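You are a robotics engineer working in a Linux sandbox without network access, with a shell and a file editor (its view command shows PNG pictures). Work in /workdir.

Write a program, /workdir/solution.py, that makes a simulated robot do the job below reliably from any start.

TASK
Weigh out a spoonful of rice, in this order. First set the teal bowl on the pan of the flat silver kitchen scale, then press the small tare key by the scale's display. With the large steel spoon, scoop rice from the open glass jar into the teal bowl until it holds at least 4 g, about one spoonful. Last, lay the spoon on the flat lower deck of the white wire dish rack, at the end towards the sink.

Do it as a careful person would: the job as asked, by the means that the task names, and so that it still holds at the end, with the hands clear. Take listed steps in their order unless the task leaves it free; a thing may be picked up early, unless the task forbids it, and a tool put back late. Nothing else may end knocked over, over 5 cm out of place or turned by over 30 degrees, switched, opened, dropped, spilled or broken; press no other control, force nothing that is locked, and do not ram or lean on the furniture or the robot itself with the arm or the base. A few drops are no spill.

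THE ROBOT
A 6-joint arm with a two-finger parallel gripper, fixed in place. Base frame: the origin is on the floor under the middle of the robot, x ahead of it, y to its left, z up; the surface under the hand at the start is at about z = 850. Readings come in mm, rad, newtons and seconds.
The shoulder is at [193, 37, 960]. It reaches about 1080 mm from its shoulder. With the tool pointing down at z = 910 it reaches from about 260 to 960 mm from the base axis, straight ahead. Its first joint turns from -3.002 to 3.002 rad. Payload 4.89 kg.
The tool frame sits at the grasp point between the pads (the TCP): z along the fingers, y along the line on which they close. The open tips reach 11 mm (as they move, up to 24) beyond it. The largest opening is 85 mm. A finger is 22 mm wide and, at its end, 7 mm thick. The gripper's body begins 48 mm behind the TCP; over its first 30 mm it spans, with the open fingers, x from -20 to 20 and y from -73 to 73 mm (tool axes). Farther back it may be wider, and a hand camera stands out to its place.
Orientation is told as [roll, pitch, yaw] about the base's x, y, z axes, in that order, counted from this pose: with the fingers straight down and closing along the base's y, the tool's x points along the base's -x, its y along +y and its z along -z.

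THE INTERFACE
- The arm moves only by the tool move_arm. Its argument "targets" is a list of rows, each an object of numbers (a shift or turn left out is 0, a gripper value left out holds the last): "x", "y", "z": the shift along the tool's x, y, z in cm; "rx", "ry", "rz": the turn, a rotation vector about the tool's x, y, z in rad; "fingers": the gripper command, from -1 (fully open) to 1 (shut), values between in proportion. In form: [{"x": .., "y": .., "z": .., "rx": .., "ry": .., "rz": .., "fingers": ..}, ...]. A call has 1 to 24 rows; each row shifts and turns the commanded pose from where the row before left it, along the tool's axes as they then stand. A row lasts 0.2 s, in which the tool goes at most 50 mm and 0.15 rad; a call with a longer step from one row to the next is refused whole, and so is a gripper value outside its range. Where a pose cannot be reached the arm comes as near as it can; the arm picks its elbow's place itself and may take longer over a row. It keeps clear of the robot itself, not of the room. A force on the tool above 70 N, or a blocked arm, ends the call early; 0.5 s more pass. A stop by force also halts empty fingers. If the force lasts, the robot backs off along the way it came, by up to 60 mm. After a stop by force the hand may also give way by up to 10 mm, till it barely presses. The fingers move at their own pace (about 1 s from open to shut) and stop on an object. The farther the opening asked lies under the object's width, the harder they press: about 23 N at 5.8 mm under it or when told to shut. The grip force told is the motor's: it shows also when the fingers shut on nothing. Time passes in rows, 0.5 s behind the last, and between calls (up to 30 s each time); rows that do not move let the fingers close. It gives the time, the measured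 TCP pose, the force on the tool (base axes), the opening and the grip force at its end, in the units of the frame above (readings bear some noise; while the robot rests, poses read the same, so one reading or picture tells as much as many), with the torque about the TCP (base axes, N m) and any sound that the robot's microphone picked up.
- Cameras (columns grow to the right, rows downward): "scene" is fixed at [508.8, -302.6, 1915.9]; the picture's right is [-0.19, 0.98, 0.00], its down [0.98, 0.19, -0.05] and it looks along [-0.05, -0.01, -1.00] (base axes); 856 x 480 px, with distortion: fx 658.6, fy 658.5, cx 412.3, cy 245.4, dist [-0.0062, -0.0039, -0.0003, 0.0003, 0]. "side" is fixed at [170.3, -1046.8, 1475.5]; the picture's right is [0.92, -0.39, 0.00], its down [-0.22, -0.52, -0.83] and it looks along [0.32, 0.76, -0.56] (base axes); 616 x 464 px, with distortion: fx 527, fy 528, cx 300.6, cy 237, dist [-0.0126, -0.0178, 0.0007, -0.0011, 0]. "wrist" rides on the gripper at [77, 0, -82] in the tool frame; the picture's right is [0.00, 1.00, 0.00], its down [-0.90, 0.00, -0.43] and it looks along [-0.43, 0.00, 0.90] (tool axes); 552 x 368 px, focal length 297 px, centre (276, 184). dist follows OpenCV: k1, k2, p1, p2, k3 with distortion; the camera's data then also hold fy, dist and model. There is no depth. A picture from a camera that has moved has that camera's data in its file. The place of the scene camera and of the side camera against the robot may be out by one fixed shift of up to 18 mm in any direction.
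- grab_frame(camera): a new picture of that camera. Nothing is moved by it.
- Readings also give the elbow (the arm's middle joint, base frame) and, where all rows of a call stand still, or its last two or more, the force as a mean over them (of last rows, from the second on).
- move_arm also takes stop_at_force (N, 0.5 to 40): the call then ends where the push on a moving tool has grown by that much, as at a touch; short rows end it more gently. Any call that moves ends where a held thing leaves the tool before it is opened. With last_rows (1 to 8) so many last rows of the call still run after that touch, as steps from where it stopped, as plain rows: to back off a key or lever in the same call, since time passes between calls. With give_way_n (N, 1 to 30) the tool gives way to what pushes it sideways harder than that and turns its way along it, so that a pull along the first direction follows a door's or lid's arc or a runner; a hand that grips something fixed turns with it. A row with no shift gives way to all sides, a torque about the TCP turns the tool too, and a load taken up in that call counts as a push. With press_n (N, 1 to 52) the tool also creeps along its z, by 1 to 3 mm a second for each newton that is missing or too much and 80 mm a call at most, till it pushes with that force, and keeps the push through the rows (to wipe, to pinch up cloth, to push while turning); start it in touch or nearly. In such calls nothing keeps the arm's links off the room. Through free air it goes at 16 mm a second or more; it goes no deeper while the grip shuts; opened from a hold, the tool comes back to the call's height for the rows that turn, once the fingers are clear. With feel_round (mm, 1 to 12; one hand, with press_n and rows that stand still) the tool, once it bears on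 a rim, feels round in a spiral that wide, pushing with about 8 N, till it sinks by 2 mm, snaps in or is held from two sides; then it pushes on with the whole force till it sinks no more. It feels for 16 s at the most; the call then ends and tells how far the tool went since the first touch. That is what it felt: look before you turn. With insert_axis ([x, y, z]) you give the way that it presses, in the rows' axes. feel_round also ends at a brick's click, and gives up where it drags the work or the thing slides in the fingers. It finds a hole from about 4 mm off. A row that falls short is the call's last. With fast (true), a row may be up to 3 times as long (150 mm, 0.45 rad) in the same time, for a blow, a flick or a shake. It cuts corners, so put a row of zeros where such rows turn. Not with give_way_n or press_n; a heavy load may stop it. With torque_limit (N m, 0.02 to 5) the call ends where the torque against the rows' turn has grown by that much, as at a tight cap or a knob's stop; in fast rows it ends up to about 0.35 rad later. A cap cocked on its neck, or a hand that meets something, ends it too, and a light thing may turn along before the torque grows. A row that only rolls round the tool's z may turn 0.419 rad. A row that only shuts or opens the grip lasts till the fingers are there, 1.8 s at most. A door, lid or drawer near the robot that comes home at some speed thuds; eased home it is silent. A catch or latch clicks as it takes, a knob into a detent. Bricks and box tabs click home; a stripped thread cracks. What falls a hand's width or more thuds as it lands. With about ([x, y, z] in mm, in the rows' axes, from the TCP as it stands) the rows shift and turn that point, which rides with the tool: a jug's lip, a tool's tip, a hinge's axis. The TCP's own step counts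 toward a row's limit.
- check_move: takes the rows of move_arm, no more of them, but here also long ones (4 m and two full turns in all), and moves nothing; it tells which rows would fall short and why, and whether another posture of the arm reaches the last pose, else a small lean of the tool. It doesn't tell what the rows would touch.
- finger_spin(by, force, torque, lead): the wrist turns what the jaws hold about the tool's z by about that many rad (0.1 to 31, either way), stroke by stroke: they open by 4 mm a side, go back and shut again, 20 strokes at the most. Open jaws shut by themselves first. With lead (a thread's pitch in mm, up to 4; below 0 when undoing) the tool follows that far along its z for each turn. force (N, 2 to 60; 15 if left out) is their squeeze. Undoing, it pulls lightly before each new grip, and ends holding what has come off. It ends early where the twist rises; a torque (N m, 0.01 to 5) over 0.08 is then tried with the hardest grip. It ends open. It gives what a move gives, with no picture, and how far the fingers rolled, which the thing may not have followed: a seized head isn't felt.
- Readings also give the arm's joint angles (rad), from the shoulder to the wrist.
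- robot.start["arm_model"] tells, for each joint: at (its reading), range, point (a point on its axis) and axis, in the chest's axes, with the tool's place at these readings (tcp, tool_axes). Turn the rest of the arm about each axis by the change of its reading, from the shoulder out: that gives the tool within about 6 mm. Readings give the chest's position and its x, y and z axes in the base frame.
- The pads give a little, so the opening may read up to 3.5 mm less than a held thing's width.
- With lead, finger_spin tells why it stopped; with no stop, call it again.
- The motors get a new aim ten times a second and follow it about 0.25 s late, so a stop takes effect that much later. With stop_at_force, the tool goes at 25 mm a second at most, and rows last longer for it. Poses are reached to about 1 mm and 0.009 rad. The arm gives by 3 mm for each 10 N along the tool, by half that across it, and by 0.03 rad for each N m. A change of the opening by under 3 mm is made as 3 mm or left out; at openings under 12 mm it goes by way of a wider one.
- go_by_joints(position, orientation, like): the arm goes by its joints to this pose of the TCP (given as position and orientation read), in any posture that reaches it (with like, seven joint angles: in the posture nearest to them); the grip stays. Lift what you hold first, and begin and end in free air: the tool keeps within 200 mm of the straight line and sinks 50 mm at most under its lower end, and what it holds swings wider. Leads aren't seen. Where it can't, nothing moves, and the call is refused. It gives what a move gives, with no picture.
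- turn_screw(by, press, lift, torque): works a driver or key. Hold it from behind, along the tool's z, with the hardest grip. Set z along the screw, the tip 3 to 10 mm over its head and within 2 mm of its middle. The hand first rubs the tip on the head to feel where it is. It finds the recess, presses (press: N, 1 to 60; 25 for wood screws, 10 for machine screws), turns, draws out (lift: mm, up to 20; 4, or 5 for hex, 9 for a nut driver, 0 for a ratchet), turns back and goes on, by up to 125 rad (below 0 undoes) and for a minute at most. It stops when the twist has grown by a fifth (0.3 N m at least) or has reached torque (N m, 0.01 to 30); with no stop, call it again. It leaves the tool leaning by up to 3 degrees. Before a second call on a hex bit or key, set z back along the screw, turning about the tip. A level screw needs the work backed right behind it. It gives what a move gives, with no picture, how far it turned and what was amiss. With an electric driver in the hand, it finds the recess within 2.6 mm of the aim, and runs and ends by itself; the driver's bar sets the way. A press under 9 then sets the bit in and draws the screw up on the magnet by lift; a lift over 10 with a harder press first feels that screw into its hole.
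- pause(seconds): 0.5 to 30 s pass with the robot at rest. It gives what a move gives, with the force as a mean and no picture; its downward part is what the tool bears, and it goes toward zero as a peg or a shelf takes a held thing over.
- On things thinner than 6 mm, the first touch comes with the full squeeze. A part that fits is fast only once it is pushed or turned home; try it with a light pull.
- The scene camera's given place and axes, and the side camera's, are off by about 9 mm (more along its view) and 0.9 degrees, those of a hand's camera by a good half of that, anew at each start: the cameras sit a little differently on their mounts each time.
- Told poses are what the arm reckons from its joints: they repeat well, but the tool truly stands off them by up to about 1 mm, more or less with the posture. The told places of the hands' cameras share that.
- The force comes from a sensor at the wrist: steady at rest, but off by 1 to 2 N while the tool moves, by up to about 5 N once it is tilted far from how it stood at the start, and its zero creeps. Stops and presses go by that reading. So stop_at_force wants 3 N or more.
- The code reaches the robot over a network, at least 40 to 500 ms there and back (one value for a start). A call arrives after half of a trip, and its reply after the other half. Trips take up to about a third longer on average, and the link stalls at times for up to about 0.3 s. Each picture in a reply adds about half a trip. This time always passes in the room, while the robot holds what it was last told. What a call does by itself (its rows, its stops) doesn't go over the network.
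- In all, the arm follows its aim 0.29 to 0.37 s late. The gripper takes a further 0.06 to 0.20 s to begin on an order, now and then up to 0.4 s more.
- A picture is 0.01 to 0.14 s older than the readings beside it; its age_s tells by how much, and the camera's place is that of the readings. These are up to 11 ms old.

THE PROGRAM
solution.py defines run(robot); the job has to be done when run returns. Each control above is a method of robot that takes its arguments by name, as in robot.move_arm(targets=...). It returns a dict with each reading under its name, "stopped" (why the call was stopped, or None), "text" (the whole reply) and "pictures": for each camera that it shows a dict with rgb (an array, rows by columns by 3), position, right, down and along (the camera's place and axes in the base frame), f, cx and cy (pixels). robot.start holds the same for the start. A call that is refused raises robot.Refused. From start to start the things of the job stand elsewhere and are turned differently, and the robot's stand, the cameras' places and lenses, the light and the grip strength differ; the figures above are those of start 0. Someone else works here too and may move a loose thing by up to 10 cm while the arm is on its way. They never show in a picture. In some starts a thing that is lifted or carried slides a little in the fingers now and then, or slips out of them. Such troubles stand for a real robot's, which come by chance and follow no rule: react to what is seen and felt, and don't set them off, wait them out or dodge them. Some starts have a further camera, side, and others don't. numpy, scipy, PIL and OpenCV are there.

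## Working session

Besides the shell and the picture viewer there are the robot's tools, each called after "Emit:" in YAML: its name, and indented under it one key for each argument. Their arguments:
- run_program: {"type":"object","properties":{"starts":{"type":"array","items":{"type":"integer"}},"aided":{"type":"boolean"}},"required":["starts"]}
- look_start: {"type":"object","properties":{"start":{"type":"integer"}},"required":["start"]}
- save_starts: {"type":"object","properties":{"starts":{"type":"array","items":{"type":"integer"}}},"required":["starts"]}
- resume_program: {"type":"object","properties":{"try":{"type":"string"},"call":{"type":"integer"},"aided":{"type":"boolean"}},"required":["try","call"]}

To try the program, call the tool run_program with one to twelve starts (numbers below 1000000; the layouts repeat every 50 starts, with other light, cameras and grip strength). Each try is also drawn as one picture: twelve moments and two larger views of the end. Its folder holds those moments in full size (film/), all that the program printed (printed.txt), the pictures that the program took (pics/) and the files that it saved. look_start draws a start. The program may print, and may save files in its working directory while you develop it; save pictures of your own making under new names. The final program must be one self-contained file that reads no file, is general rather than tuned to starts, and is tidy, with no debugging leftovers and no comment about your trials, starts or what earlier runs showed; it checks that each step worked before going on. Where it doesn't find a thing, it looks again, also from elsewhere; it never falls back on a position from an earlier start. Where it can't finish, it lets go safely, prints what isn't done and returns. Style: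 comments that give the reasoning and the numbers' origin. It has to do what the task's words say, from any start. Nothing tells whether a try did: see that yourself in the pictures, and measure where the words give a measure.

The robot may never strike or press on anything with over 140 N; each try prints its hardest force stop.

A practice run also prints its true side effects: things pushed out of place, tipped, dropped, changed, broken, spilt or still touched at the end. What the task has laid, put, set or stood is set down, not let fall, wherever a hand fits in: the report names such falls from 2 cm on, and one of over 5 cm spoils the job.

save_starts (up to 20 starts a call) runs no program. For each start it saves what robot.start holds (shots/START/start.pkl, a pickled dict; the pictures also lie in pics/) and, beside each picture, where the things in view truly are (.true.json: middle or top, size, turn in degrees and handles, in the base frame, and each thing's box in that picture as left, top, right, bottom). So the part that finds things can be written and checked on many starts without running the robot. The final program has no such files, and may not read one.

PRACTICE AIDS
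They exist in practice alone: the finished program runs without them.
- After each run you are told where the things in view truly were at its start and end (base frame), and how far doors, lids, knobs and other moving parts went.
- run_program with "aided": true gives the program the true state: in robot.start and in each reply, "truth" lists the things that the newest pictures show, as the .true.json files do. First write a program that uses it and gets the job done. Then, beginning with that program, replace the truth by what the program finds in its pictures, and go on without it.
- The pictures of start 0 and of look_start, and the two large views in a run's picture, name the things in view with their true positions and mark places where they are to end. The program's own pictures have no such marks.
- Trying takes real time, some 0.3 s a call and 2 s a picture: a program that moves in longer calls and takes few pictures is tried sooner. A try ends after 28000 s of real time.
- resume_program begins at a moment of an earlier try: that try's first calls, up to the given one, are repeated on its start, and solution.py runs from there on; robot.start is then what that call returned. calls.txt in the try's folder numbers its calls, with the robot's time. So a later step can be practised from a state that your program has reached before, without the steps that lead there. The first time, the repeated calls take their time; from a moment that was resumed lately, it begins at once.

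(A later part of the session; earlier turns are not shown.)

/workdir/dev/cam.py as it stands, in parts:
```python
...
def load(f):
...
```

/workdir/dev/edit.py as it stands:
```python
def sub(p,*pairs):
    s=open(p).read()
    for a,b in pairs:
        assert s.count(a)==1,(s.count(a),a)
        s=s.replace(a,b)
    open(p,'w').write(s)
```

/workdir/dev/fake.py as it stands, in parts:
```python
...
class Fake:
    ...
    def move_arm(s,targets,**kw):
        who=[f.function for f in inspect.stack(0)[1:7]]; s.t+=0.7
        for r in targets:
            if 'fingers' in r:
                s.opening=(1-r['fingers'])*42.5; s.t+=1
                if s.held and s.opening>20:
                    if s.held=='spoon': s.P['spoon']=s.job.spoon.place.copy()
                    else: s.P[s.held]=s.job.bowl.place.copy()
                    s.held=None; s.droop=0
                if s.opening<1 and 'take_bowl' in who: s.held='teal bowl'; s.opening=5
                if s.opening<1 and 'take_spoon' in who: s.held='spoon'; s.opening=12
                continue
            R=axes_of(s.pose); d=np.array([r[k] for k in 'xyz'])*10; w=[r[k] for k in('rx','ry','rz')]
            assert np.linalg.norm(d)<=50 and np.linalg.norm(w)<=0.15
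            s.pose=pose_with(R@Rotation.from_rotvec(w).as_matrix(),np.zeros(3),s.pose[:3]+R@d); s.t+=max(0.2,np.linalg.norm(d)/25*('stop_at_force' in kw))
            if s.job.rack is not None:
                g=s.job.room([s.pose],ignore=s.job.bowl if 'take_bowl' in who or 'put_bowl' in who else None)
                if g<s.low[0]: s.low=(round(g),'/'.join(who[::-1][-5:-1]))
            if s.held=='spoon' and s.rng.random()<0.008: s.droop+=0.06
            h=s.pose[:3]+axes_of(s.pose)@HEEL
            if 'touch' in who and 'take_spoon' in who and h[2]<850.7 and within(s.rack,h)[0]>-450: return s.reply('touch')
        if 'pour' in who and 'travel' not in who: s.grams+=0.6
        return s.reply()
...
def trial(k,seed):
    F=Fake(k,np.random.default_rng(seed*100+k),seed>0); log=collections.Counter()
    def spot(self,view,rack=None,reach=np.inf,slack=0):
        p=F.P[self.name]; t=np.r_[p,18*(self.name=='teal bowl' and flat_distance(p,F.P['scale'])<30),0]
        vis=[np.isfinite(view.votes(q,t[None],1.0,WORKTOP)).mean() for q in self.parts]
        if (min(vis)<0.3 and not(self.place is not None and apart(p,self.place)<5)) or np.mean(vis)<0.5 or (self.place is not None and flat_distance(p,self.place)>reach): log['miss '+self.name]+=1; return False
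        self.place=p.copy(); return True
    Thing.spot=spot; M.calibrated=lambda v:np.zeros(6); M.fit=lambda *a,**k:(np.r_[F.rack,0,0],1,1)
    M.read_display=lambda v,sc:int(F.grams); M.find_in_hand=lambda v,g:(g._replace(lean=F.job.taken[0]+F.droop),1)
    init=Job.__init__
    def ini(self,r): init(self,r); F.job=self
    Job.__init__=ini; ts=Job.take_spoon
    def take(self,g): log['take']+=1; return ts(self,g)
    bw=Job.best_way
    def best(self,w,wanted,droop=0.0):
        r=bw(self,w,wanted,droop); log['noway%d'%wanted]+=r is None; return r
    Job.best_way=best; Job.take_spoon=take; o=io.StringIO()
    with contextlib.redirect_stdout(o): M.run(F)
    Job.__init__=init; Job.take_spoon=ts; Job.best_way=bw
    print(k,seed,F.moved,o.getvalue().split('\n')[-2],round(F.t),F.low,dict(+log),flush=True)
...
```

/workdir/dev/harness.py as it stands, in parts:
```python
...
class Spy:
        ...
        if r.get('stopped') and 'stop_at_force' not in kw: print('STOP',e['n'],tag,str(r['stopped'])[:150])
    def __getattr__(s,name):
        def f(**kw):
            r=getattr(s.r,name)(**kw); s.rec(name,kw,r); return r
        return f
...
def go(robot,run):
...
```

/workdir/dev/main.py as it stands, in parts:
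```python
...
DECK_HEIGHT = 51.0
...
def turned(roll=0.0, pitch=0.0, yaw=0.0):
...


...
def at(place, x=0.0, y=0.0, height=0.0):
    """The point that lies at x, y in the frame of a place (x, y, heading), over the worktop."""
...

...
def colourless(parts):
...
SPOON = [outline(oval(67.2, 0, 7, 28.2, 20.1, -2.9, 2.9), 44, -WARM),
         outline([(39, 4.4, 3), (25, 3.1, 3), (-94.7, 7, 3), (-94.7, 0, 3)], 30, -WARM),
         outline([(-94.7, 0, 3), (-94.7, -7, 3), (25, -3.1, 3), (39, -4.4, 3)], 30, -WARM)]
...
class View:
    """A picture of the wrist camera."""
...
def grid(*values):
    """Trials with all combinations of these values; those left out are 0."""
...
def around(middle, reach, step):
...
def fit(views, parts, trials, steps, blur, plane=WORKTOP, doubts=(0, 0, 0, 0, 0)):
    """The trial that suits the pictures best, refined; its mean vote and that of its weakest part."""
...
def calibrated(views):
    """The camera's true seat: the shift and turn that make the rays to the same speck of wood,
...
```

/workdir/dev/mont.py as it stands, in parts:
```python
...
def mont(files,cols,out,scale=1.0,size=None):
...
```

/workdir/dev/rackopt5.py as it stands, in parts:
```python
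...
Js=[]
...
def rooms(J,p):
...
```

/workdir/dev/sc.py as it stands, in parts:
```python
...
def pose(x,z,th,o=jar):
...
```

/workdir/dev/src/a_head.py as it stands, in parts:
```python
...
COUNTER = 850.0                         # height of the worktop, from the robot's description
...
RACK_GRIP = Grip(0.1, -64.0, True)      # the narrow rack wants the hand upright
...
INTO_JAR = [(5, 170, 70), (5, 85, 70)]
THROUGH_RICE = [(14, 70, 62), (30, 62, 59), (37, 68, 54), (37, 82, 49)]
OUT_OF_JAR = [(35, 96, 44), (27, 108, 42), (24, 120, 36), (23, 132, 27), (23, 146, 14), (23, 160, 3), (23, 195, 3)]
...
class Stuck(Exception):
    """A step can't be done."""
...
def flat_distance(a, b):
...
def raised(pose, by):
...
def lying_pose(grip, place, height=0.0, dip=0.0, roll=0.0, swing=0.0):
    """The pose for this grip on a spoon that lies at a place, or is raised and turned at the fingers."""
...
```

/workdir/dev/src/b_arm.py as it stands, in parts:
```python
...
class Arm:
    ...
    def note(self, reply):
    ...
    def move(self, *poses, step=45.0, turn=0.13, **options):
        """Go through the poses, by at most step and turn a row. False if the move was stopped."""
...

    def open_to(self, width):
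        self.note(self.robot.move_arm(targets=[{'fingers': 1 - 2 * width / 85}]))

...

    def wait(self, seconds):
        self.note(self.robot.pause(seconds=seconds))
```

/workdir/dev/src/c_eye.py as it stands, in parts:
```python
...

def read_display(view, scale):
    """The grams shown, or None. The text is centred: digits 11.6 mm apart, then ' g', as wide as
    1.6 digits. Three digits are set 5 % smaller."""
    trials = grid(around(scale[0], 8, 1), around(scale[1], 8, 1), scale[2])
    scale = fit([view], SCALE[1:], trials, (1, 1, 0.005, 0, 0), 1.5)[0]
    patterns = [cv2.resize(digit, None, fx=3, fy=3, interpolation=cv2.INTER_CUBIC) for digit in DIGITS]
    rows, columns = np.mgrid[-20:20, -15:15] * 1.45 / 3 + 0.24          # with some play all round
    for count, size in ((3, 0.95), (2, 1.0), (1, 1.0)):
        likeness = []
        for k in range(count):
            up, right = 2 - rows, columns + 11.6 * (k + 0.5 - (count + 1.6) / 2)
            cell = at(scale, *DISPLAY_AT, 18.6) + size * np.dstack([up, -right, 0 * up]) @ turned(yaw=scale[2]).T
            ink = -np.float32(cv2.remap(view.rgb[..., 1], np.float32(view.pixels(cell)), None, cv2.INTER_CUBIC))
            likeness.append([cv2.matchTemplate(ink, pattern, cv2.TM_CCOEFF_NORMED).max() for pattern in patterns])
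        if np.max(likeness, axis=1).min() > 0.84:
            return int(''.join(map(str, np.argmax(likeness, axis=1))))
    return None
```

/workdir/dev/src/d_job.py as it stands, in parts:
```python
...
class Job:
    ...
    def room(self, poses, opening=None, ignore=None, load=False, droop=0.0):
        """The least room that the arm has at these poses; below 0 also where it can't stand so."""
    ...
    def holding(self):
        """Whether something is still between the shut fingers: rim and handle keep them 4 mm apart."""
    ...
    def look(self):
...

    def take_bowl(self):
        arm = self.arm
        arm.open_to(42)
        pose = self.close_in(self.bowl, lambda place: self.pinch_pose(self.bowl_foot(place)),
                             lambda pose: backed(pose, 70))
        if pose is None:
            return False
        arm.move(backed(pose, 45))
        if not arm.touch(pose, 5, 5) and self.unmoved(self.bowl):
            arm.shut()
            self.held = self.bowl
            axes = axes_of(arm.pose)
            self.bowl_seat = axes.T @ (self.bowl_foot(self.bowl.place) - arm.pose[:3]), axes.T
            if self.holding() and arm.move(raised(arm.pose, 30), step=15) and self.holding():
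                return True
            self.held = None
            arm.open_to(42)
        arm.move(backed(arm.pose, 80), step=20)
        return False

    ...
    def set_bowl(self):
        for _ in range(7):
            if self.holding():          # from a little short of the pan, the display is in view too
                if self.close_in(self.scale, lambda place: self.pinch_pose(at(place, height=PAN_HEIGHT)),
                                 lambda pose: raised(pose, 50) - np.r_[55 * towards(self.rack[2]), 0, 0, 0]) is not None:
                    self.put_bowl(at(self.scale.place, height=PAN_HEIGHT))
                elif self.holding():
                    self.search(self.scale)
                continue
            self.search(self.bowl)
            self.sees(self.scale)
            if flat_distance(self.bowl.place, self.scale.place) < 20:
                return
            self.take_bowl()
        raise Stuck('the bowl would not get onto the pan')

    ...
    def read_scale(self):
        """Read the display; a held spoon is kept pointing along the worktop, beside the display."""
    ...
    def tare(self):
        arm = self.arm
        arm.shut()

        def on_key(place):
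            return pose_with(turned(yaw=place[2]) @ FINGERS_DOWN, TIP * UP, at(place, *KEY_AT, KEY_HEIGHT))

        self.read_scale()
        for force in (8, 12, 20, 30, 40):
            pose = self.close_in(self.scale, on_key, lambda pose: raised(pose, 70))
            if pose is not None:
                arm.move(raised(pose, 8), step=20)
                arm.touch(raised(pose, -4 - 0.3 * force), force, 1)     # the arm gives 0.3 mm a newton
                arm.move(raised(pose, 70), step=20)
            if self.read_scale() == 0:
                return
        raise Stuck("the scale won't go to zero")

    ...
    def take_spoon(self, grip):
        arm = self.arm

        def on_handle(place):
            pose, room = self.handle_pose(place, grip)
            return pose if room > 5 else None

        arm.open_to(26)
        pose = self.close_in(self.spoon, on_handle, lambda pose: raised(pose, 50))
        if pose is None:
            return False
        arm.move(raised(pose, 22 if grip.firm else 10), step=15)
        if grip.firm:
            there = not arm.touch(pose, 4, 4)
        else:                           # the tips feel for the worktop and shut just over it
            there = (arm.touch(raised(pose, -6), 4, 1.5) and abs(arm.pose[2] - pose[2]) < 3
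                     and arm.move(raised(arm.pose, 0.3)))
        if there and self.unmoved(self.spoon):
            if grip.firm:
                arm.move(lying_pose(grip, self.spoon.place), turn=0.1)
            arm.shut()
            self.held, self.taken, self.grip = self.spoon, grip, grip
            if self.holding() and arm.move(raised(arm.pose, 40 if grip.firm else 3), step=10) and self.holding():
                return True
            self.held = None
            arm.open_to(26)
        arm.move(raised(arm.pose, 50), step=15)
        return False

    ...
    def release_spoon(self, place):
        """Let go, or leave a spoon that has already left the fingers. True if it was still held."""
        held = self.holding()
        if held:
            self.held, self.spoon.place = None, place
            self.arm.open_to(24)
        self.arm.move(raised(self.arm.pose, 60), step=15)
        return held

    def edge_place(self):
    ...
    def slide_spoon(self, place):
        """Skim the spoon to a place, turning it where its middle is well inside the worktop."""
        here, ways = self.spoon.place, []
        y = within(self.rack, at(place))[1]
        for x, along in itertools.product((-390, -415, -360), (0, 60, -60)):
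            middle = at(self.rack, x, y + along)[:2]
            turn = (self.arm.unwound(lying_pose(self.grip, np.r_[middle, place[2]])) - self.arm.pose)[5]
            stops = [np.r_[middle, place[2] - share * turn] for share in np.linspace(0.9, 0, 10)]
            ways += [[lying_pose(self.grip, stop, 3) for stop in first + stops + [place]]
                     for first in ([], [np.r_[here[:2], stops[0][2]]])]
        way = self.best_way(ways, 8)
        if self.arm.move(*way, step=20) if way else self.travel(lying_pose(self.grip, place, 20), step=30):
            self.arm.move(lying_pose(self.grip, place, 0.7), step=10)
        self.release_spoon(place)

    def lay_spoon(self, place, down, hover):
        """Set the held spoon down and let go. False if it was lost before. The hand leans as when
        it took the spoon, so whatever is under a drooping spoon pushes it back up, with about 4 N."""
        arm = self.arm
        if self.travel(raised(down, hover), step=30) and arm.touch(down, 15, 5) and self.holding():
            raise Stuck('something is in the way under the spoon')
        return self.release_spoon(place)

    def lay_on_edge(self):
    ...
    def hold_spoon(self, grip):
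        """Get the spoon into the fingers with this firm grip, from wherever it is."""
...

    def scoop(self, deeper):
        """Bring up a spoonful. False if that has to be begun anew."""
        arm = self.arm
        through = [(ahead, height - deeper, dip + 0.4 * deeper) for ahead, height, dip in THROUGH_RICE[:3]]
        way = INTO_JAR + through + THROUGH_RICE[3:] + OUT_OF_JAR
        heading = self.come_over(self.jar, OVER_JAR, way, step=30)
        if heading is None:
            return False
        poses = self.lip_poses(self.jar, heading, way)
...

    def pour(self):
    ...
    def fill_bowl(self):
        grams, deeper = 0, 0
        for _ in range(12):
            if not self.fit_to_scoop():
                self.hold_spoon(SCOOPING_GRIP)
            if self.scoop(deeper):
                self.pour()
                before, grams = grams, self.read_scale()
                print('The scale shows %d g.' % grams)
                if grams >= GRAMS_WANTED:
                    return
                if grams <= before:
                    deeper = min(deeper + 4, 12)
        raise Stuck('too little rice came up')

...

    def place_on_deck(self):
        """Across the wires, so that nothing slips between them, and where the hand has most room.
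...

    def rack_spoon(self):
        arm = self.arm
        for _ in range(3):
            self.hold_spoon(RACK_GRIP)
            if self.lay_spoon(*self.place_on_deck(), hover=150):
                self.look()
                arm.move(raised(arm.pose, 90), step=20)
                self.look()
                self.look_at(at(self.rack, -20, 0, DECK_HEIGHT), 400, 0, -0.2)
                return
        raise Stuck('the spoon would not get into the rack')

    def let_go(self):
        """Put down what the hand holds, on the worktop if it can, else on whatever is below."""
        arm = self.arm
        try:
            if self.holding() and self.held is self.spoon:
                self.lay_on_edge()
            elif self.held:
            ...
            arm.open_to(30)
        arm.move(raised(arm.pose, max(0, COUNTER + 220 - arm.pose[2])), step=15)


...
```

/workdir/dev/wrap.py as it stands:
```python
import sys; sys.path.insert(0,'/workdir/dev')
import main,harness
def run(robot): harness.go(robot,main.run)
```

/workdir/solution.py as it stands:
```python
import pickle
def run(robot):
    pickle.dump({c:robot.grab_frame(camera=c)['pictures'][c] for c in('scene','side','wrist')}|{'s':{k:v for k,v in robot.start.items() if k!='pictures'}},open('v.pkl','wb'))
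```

```bash
cd /workdir/dev && cat > rackopt7.py <<'E'
import rackopt5
from rackopt5 import *
rackopt5.DECK_HEIGHT=55
for lean in (0.0,0.1,0.2):
  print('lean',lean)
  for J in [Js[k] for k in (5,7,3,0,8)]:
    out=[]
    for roll in (0.3,0.4,0.5):
        O=[((x,y,a),rooms(J,(x,y,a,lean,0.13,roll))) for x in (6,3,0,-3,-6,-9) for y in (6,3,0,-3,-6) for a in (-1.1,-1.0)]
        p,r=max(O,key=lambda o:min(o[1][:3])); out.append(f'{roll} {p} {np.round(r)}')
    print(*out,sep=' | ')
E
python3 rackopt7.py
```

```text
lean 0.0
0.3 (-9, -6, -1.0) [16.  2. 10. 15.] | 0.4 (-6, 3, -1.1) [14. 15. 15. 15.] | 0.5 (0, 6, -1.1) [15. 29. 15. 15.]
0.3 (-9, -6, -1.0) [16.  3. 10. 15.] | 0.4 (-6, 6, -1.1) [14. 15. 16. 15.] | 0.5 (0, 6, -1.1) [15. 29. 15. 15.]
0.3 (-9, -6, -1.0) [16.  5. 10. 15.] | 0.4 (-3, 3, -1.1) [17. 15. 15. 15.] | 0.5 (0, 6, -1.1) [15. 32. 15. 15.]
0.3 (-9, -3, -1.0) [16. 12. 13. 15.] | 0.4 (-3, 6, -1.1) [17. 22. 16. 15.] | 0.5 (0, 3, -1.1) [15. 29. 15. 15.]
0.3 (-9, 0, -1.0) [16. 16. 16. 15.] | 0.4 (-3, 6, -1.1) [17. 27. 16. 15.] | 0.5 (0, 3, -1.1) [15. 29. 15. 15.]
lean 0.1
0.3 (-9, -6, -1.0) [12. 10. 10. 15.] | 0.4 (0, 3, -1.1) [17. 15. 15. 15.] | 0.5 (3, 0, -1.1) [14. 33. 12. 15.]
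0.3 (-9, -6, -1.0) [12. 10. 10. 15.] | 0.4 (0, 3, -1.1) [17. 15. 15. 15.] | 0.5 (3, 3, -1.1) [14. 32. 12. 15.]
0.3 (-9, -3, -1.0) [12. 12. 13. 15.] | 0.4 (0, 3, -1.1) [17. 18. 15. 15.] | 0.5 (3, 0, -1.1) [14. 36. 12. 15.]
0.3 (-6, 6, -1.1) [16. 14. 15. 15.] | 0.4 (0, 3, -1.1) [17. 26. 15. 15.] | 0.5 (3, 6, -1.1) [14. 43. 12. 15.]
0.3 (-6, 6, -1.1) [16. 19. 15. 15.] | 0.4 (0, 6, -1.1) [17. 31. 15. 15.] | 0.5 (3, 6, -1.1) [14. 48. 12. 15.]
lean 0.2
0.3 (-3, -3, -1.0) [13. 10. 11. 15.] | 0.4 (0, 0, -1.1) [12. 21. 12. 38.] | 0.5 (3, 0, -1.1) [11. 37. 12. 15.]
0.3 (-3, -3, -1.0) [13. 10. 11. 15.] | 0.4 (0, 0, -1.1) [12. 21. 12. 38.] | 0.5 (3, 0, -1.1) [11. 37. 12. 15.]
0.3 (-6, 0, -1.1) [12. 14. 12. 38.] | 0.4 (0, 0, -1.1) [12. 25. 12. 38.] | 0.5 (3, 0, -1.1) [11. 41. 12. 15.]
0.3 (-6, 0, -1.1) [12. 24. 12. 38.] | 0.4 (0, 0, -1.1) [12. 35. 12. 38.] | 0.5 (3, 0, -1.1) [11. 50. 12. 15.]
0.3 (-6, 0, -1.1) [12. 29. 12. 38.] | 0.4 (0, 0, -1.1) [12. 40. 12. 38.] | 0.5 (3, 0, -1.1) [11. 55. 12. 15.]
```

```bash
cd /workdir/dev && cat > t_rackchk.py <<'E'
import sys,numpy as np,harness
from main import *
for run in sys.argv[1:]:
    L=harness.load(f'{run}/log.pkl'); s=L[-1]['truth']['spoon']; p=np.r_[s['centre'][:2],np.radians(s['yaw'])]
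    P=[e for e in L if 'cam' in e]; mount=calibrated([View(e['cam'],85,np.zeros(6)) for e in P if e['tag'].startswith('survey/look_at')])
    out=[]
    for e,parts in ((P[-3],SPOON[1:]),(P[-2],SPOON[1:]),(P[-1],SPOON)):
        v=View(e['cam'],24,mount); o=[]
        for off in (0,-35,35):
            q=np.r_[at(p,0,off)[:2],p[2]]
            f,m,w=fit([v],colourless(parts),grid(around(0,15,5),around(0,15,0.7),around(0,.2,.01)),(3,1,.01,0,0),1.5,(at(q,height=DECK_HEIGHT),turned(yaw=q[2])))
            o.append('%.2f/%.2f'%(m,w)+(str(f[:2].round()) if off==0 else ''))
        out.append(' '.join(o))
    print(run[8:],*out,sep=' | ')
E
time python3 t_rackchk.py ../runs/024_*
```

```text
024_start0 | 0.43/0.39[-5.  0.] 0.17/0.11 0.14/0.11 | 0.34/0.34[1. 0.] 0.17/0.13 0.15/0.14 | 0.22/0.20[-1. -0.] 0.18/0.17 0.18/0.14
024_start1 | 0.37/0.30[-15.   0.] 0.18/0.15 0.14/0.14 | 0.30/0.29[ 2. -1.] 0.16/0.15 0.15/0.10 | 0.25/0.20[ 1. -1.] 0.20/0.18 0.14/0.11
024_start10 | 0.36/0.28[-10.  -1.] 0.14/0.13 0.13/0.11 | 0.33/0.28[ 1. -1.] 0.17/0.16 0.14/0.14 | 0.20/0.13[-0.  4.] 0.16/0.12 0.18/0.15
024_start11 | 0.37/0.36[-13.  -1.] 0.16/0.14 0.15/0.14 | 0.32/0.21[4. 1.] 0.17/0.13 0.16/0.12 | 0.28/0.23[ 1. -3.] 0.19/0.16 0.21/0.13
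024_start12 | 0.38/0.35[-0. -0.] 0.16/0.13 0.15/0.12 | 0.30/0.22[-10.   0.] 0.16/0.16 0.17/0.14 | 0.27/0.24[1. 0.] 0.18/0.18 0.21/-0.01
024_start13 | 0.37/0.33[-3. -0.] 0.15/0.14 0.16/0.14 | 0.28/0.26[-6. -0.] 0.16/0.15 0.18/0.15 | 0.29/0.20[-0. -2.] 0.17/0.15 0.20/0.12
024_start14 | 0.42/0.40[1. 1.] 0.15/0.13 0.15/0.11 | 0.35/0.35[1. 1.] 0.16/0.11 0.16/0.12 | 0.32/0.28[-2. -0.] 0.16/0.13 0.18/0.03
024_start2 | 0.40/0.40[-8.  0.] 0.15/0.15 0.14/0.14 | 0.28/0.25[-11.   1.] 0.16/0.15 0.16/0.14 | 0.20/0.19[0. 0.] 0.19/0.17 0.23/-0.07
024_start3 | 0.42/0.39[-1. -0.] 0.17/0.16 0.18/0.17 | 0.33/0.25[1. 2.] 0.16/0.15 0.18/0.15 | 0.32/0.30[0. 0.] 0.16/0.16 0.17/0.11
024_start5 | 0.42/0.41[-8.  0.] 0.18/0.14 0.16/0.13 | 0.33/0.29[-0.  1.] 0.15/0.13 0.15/0.11 | 0.22/0.21[-1.  2.] 0.18/0.14 0.20/0.11
024_start6 | 0.36/0.32[2. 1.] 0.16/0.13 0.14/0.14 | 0.25/0.18[1. 3.] 0.16/0.15 0.16/0.14 | 0.26/0.21[-3. -1.] 0.18/0.15 0.23/0.13
024_start7 | 0.38/0.35[-6. -0.] 0.13/0.12 0.16/0.10 | 0.29/0.28[-4.  0.] 0.16/0.16 0.17/0.14 | 0.31/0.22[-3. -1.] 0.18/0.17 0.17/0.12
real	0m23.526s
user	0m30.742s
sys	0m0.780s
```

```bash
cd /workdir/dev && cat > t_lip.py <<'E'
import harness,cv2,sys
from mont import mont
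ims=[]
for r in sys.argv[1:]:
    for e in harness.load(f'../runs/{r}/log.pkl'):
        if 'cam' in e and e['tag'].startswith(('fill_bowl/pour','fill_bowl/read')):
            im=cv2.resize(e['cam']['rgb'][10:100,226:326,::-1],None,fx=2,fy=2,interpolation=cv2.INTER_CUBIC); cv2.putText(im,f"{e['n']} {e['tag'][10:14]}",(4,172),0,0.5,(0,255,255),1); ims.append(im)
mont(ims,8,'m1.png',1)
E
python3 t_lip.py 023_start4 023_start9
```

```text
(no output)
```

View /workdir/dev/m1.png

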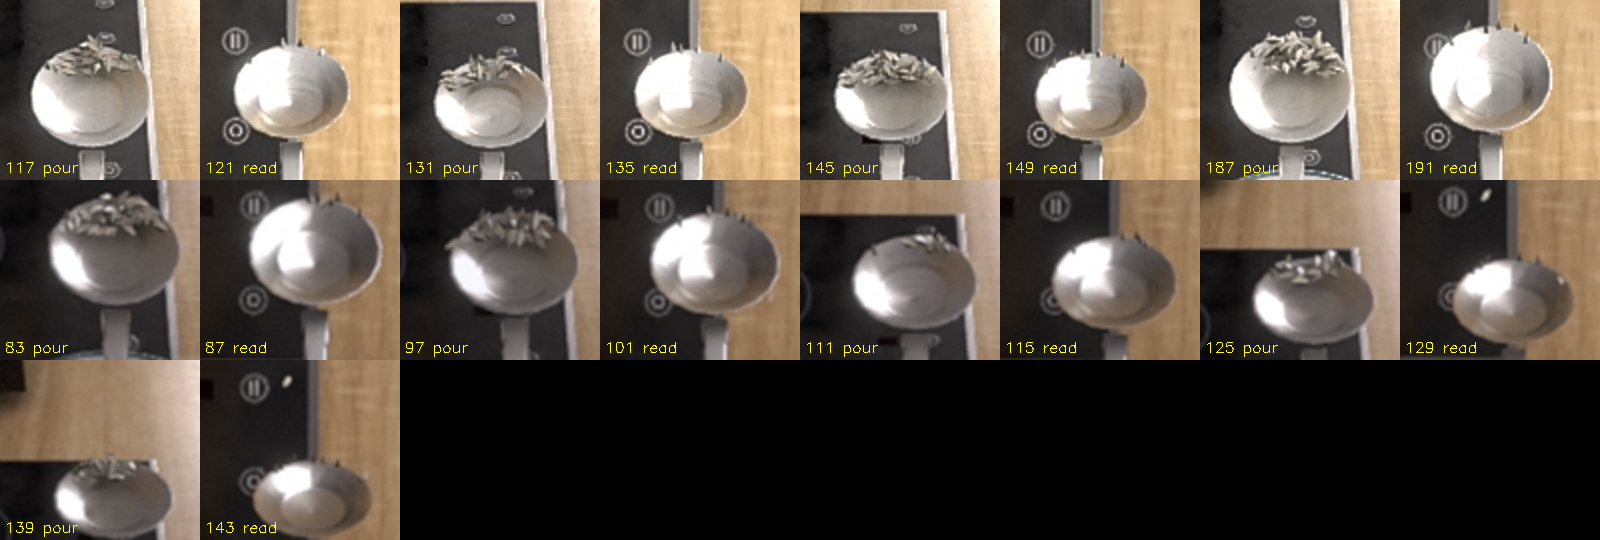

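```bash
cd /workdir/dev && python3 lip.py 023_start9 85 150 | cut -c1-120
```

```text
85 166 pour lip [ -3.8   0.1 149.6] dip 95 lean 1.03 pad [-62.4  -0.2  -0.1] jar 0  
86 170 scale/look_at/travel lip [ 282.6 -102.3  155.8] dip 34 lean 1.04 pad [-62.    0.3  -1.5] jar 0  
88 174 oop/come_over/travel lip [ 45.   -1.1 195.7] dip 60 lean 1.03 pad [-62.5   0.5  -0.2] jar 0  
90 175 scoop lip [  2.7  -0.3 170.7] dip 71 lean 1.03 pad [-62.4  -0.1  -0.9] jar 0  
91 180 scoop/touch lip [ 3.3 -1.1 85.7] dip 71 lean 1.03 pad [-62.3   0.1  -0.7] jar 0  
92 186 scoop lip [ 19.4   0.2 114.9] dip 39 lean 1.08 pad [-62.4   0.5  -1.1] jar 0  
93 190 scoop lip [ 22.1   0.3 152.3] dip 6 lean 1.07 pad [-62.5   0.2  -1. ] jar 0  
94 191 scoop lip [ 22.1   0.2 188.3] dip 6 lean 1.07 pad [-62.4  -0.4  -1.1] jar 0  
96 195 our/come_over/travel lip [ 12.3  -0.3 193.5] dip 4 lean 1.07 pad [-62.5   0.4  -1.4] jar 0  
98 201 pour lip [-3.  -0.7 51.6] dip 95 lean 1.06 pad [-62.1  -0.3  -0.6] jar 0  
99 203 pour lip [ -3.9  -0.2 151.6] dip 95 lean 1.06 pad [-61.6  -0.4  -0. ] jar 0  
100 206 scale/look_at/travel lip [ 281.2 -101.2  151.3] dip 35 lean 1.06 pad [-62.2   0.4  -0.2] jar 0  
102 210 oop/come_over/travel lip [ 43.6  -0.3 195.9] dip 61 lean 1.07 pad [-61.8  -0.2  -1.5] jar 0  
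104 212 scoop lip [  5.4   1.6 172.3] dip 70 lean 1.07 pad [-61.6  -0.1  -0.7] jar 0  
105 217 scoop/touch lip [ 2.5  1.7 84.7] dip 71 lean 1.07 pad [-62.1  -0.5  -1. ] jar 0  
106 222 scoop lip [ 18.8  -0.6 116. ] dip 39 lean 1.12 pad [-61.8   0.1  -1.3] jar 0  
107 226 scoop lip [ 21.4  -1.  153.2] dip 6 lean 1.12 pad [-62.9  -0.1  -0.7] jar 0  
108 228 scoop lip [ 22.1  -0.1 187.2] dip 6 lean 1.11 pad [-62.5  -0.3  -0.4] jar 0  
110 232 our/come_over/travel lip [ 13.    2.2 193.6] dip 4 lean 1.12 pad [-62.3  -0.3  -1. ] jar 0  
112 238 pour lip [-3.1 -0.5 51.7] dip 96 lean 1.13 pad [-61.8  -0.1  -1.8] jar 0  
113 240 pour lip [ -4.6  -0.6 150.7] dip 96 lean 1.13 pad [-62.2   0.4  -1. ] jar 0  
114 243 scale/look_at/travel lip [ 275.4 -102.4  145.1] dip 39 lean 1.13 pad [-61.8   0.2  -2.1] jar 0  
116 247 oop/come_over/travel lip [ 43.7   0.4 194.9] dip 61 lean 1.13 pad [-62.3  -0.3  -1.9] jar 0  
118 249 scoop lip [  4.8   0.5 171.7] dip 71 lean 1.13 pad [-61.7   0.4  -1.5] jar 0  
119 253 scoop/touch lip [ 6.2  0.5 86.3] dip 70 lean 1.11 pad [-62.5   0.1  -0.7] jar 0  
120 259 scoop lip [ 19.3  -0.2 113.9] dip 40 lean 1.18 pad [-62.4   0.2  -2.5] jar 0  
121 263 scoop lip [ 21.9   0.1 151.8] dip 7 lean 1.18 pad [-61.6  -0.1  -2.2] jar 0  
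122 264 scoop lip [ 21.9   0.1 186.9] dip 7 lean 1.18 pad [-61.6   0.   -2.5] jar 0  
124 268 our/come_over/travel lip [ 12.4  -0.3 194.6] dip 4 lean 1.18 pad [-62.4   0.2  -1.5] jar 0  
126 274 pour lip [-3.  -0.3 51.7] dip 96 lean 1.18 pad [-61.6   0.4  -2. ] jar 0  
127 276 pour lip [ -3.2   0.7 151.7] dip 96 lean 1.17 pad [-61.2  -0.4  -1.5] jar 0  
128 279 scale/look_at/travel lip [ 270.2 -101.4  138.2] dip 42 lean 1.17 pad [-61.5   0.4  -1.8] jar 0  
130 283 oop/come_over/travel lip [ 44.5  -0.1 195. ] dip 61 lean 1.18 pad [-62.   -0.   -2.1] jar 0  
132 285 scoop lip [  6.3  -0.9 171.7] dip 71 lean 1.18 pad [-61.8   0.3  -2.3] jar 0  
133 290 scoop/touch lip [ 4.2 -0.2 86.7] dip 71 lean 1.18 pad [-62.2  -0.3  -2.2] jar 0  
134 295 scoop lip [ 18.5   0.4 114.8] dip 40 lean 1.23 pad [-61.1  -0.1  -2. ] jar 0  
135 299 scoop lip [ 22.6   1.  151.8] dip 7 lean 1.23 pad [-62.5   0.1  -2. ] jar 0  
136 301 scoop lip [ 22.8  -2.6 187.8] dip 7 lean 1.23 pad [-62.    0.2  -2.9] jar 0  
138 305 our/come_over/travel lip [ 12.3   1.  194.7] dip 4 lean 1.23 pad [-61.8  -0.6  -2.3] jar 0  
140 311 pour lip [-3.2  1.3 51.7] dip 96 lean 1.22 pad [-61.4   0.6  -2.2] jar 0  
141 313 pour lip [ -3.1  -0.7 151.7] dip 96 lean 1.23 pad [-61.1   0.4  -1.9] jar 0  
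142 316 scale/look_at/travel lip [ 266.2 -100.6  132.5] dip 45 lean 1.23 pad [-61.9   0.2  -2.4] jar 0  
```

```bash
cd /workdir/dev && python3 - <<'E'
from edit import sub
import re
s=open('src/d_job.py').read()
a=s.index("    def place_on_deck(self):"); b=s.index("    def let_go(self):")
s=s[:a]+'''    def rack_spoon(self):
        """The spoon goes across the wires, so that it can't slip between them. At the release its bowl
        rests on the deck and the finger tips are 4 mm over it. The hand is rolled away from the upper
        tier just so far that fingers and forearm both have 15 mm of room."""
        place = np.r_[at(self.rack, 0, 3)[:2], self.rack[2] - 1.1]
        down = lying_pose(RACK_GRIP, place, DECK_HEIGHT + 19, dip=0.13, roll=0.42)
        if self.room([raised(down, height) for height in (0, 40, 80, 150)], 24) < 5:
            raise Stuck('there is no room for the hand in the rack')
        for _ in range(3):
            self.hold_spoon(RACK_GRIP)
            self.lay_spoon(place, down, hover=150)
            there = handle_on_deck(self.look(), place)
            self.arm.rise(step=20)
            if there:
                return
        raise Stuck('the spoon would not get into the rack')

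'''+s[b:]
open('src/d_job.py','w').write(s)
sub('src/d_job.py',
("""        \"\"\"Let go, or leave a spoon that has already left the fingers. True if it was still held.\"\"\"
        held = self.holding()
        if held:
""","""        \"\"\"Let go, or leave a spoon that has already left the fingers.\"\"\"
        if self.holding():
"""),
("""        self.arm.move(raised(self.arm.pose, 60), step=15)
        return held
""","""        self.arm.rise(60)
"""),
("""Set the held spoon down and let go. False if it was lost before. The hand leans as when
        it took the spoon, so whatever is under a drooping spoon pushes it back up, with about 4 N.""",
"""Set the held spoon down and let go. The hand leans as when it took the spoon, so whatever
        is under a drooping spoon pushes it back up, with about 4 N."""),
("        return self.release_spoon(place)","        self.release_spoon(place)"),
("        arm.move(raised(arm.pose, 50), step=15)\n","        arm.rise(50)\n"),
("        arm.move(raised(arm.pose, max(0, COUNTER + 220 - arm.pose[2])), step=15)\n","        arm.rise()\n"),
("def scoop(self, deeper):","def scoop(self):"),
("""        through = [(ahead, height - deeper, dip + 0.4 * deeper) for ahead, height, dip in THROUGH_RICE[:3]]
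        way = INTO_JAR + through + THROUGH_RICE[3:] + OUT_OF_JAR
""","""        way = INTO_JAR + THROUGH_RICE + OUT_OF_JAR
"""),
("""        grams, deeper = 0, 0
        for _ in range(12):
""","""        \"\"\"The jar's neck keeps the spoon so steep that it brings up only 1 to 2 g at a time.\"\"\"
        for _ in range(16):
"""),
("""            if self.scoop(deeper):
                self.pour()
                before, grams = grams, self.read_scale()
""","""            if self.scoop():
                self.pour()
                if not self.bowl_on_pan():
                    if self.holding():
                        self.lay_on_edge()
                    self.set_bowl()
                grams = self.read_scale()
"""),
("""                if grams <= before:
                    deeper = min(deeper + 4, 12)
""",""),
("""            if flat_distance(self.bowl.place, self.scale.place) < 20:
""","""            if self.bowl_on_pan():
"""),
("""    def take_bowl(self):""","""    def bowl_on_pan(self):
        return flat_distance(self.bowl.place, self.scale.place) < 25

    def take_bowl(self):"""),
("""        self.read_scale()
        for force""","""        if self.read_scale() == 0:
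            raise Stuck("the scale doesn't show the bowl's weight")
        for force"""))
sub('src/b_arm.py',("""
    def wait(self, seconds):
        self.note(self.robot.pause(seconds=seconds))
""",""),
("""    def open_to(self""","""    def rise(self, by=np.inf, step=15.0):
        \"\"\"Straight up, to 240 at the most: that is over the jar and keeps the wrist under the cupboards.\"\"\"
        self.move(raised(self.pose, np.clip(COUNTER + 240 - self.pose[2], 0, by)), step=step)

    def open_to(self"""))
sub('src/c_eye.py',("""def read_display(""","""def handle_on_deck(view, place):
    \"\"\"Whether the spoon's handle lies on the rack's deck near a place. It scores about 0.4, bare wires 0.15.\"\"\"
    trials = grid(around(0, 15, 5), around(0, 15, 0.7), around(0, 0.2, 0.01))
    deck = at(place, height=DECK_HEIGHT), turned(yaw=place[2])
    return fit([view], colourless(SPOON[1:]), trials, (3, 1, 0.01, 0, 0), 1.5, deck)[1] > 0.23


def read_display("""))
sub('fake.py',("M.read_display=lambda v,sc:int(F.grams);","M.read_display=lambda v,sc:int(F.grams)+260*(not F.tared); F.tared=False;"),
("        if 'pour' in who and","        if 'tare' in who and 'touch' in who: s.tared=True\n        if 'pour' in who and"))
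sub('harness.py',("    def __getattr__","        for k in r:\n            if 'leant' in k: print('LEANT',e['n'],tag,k)\n    def __getattr__"))
E
sh mk.sh; (python3 fake.py "[0,1,2,3]" "range(10)" > o1.txt 2>&1 & python3 fake.py "[0,1,2,3]" "range(10,20)" > o2.txt 2>&1; wait; cat o1.txt o2.txt | wc -l; cat o1.txt o2.txt | grep -v "Done. [0-9]* (-3" | cut -c1-250); python3 - <<'E'
import pickle,glob
for r in sorted(glob.glob('../runs/02[34]*')):
    L=pickle.load(open(r+'/log.pkl','rb')); print(r[-7:],max(e.get('gripper_force',0) for e in L),end='; ')
E
```

```text
80
_start4 44.6; _start9 24.5; _start0 23.2; _start1 44.2; start10 32.4; start11 26.1; start12 24.1; start13 29.0; start14 43.0; _start2 41.2; _start3 27.4; _start5 35.4; _start6 28.4; _start7 44.0; 
```

```bash
cd /workdir/dev && cp wrap.py ../solution.py && cp main.py main_026.py
```

```text
(no output)
```

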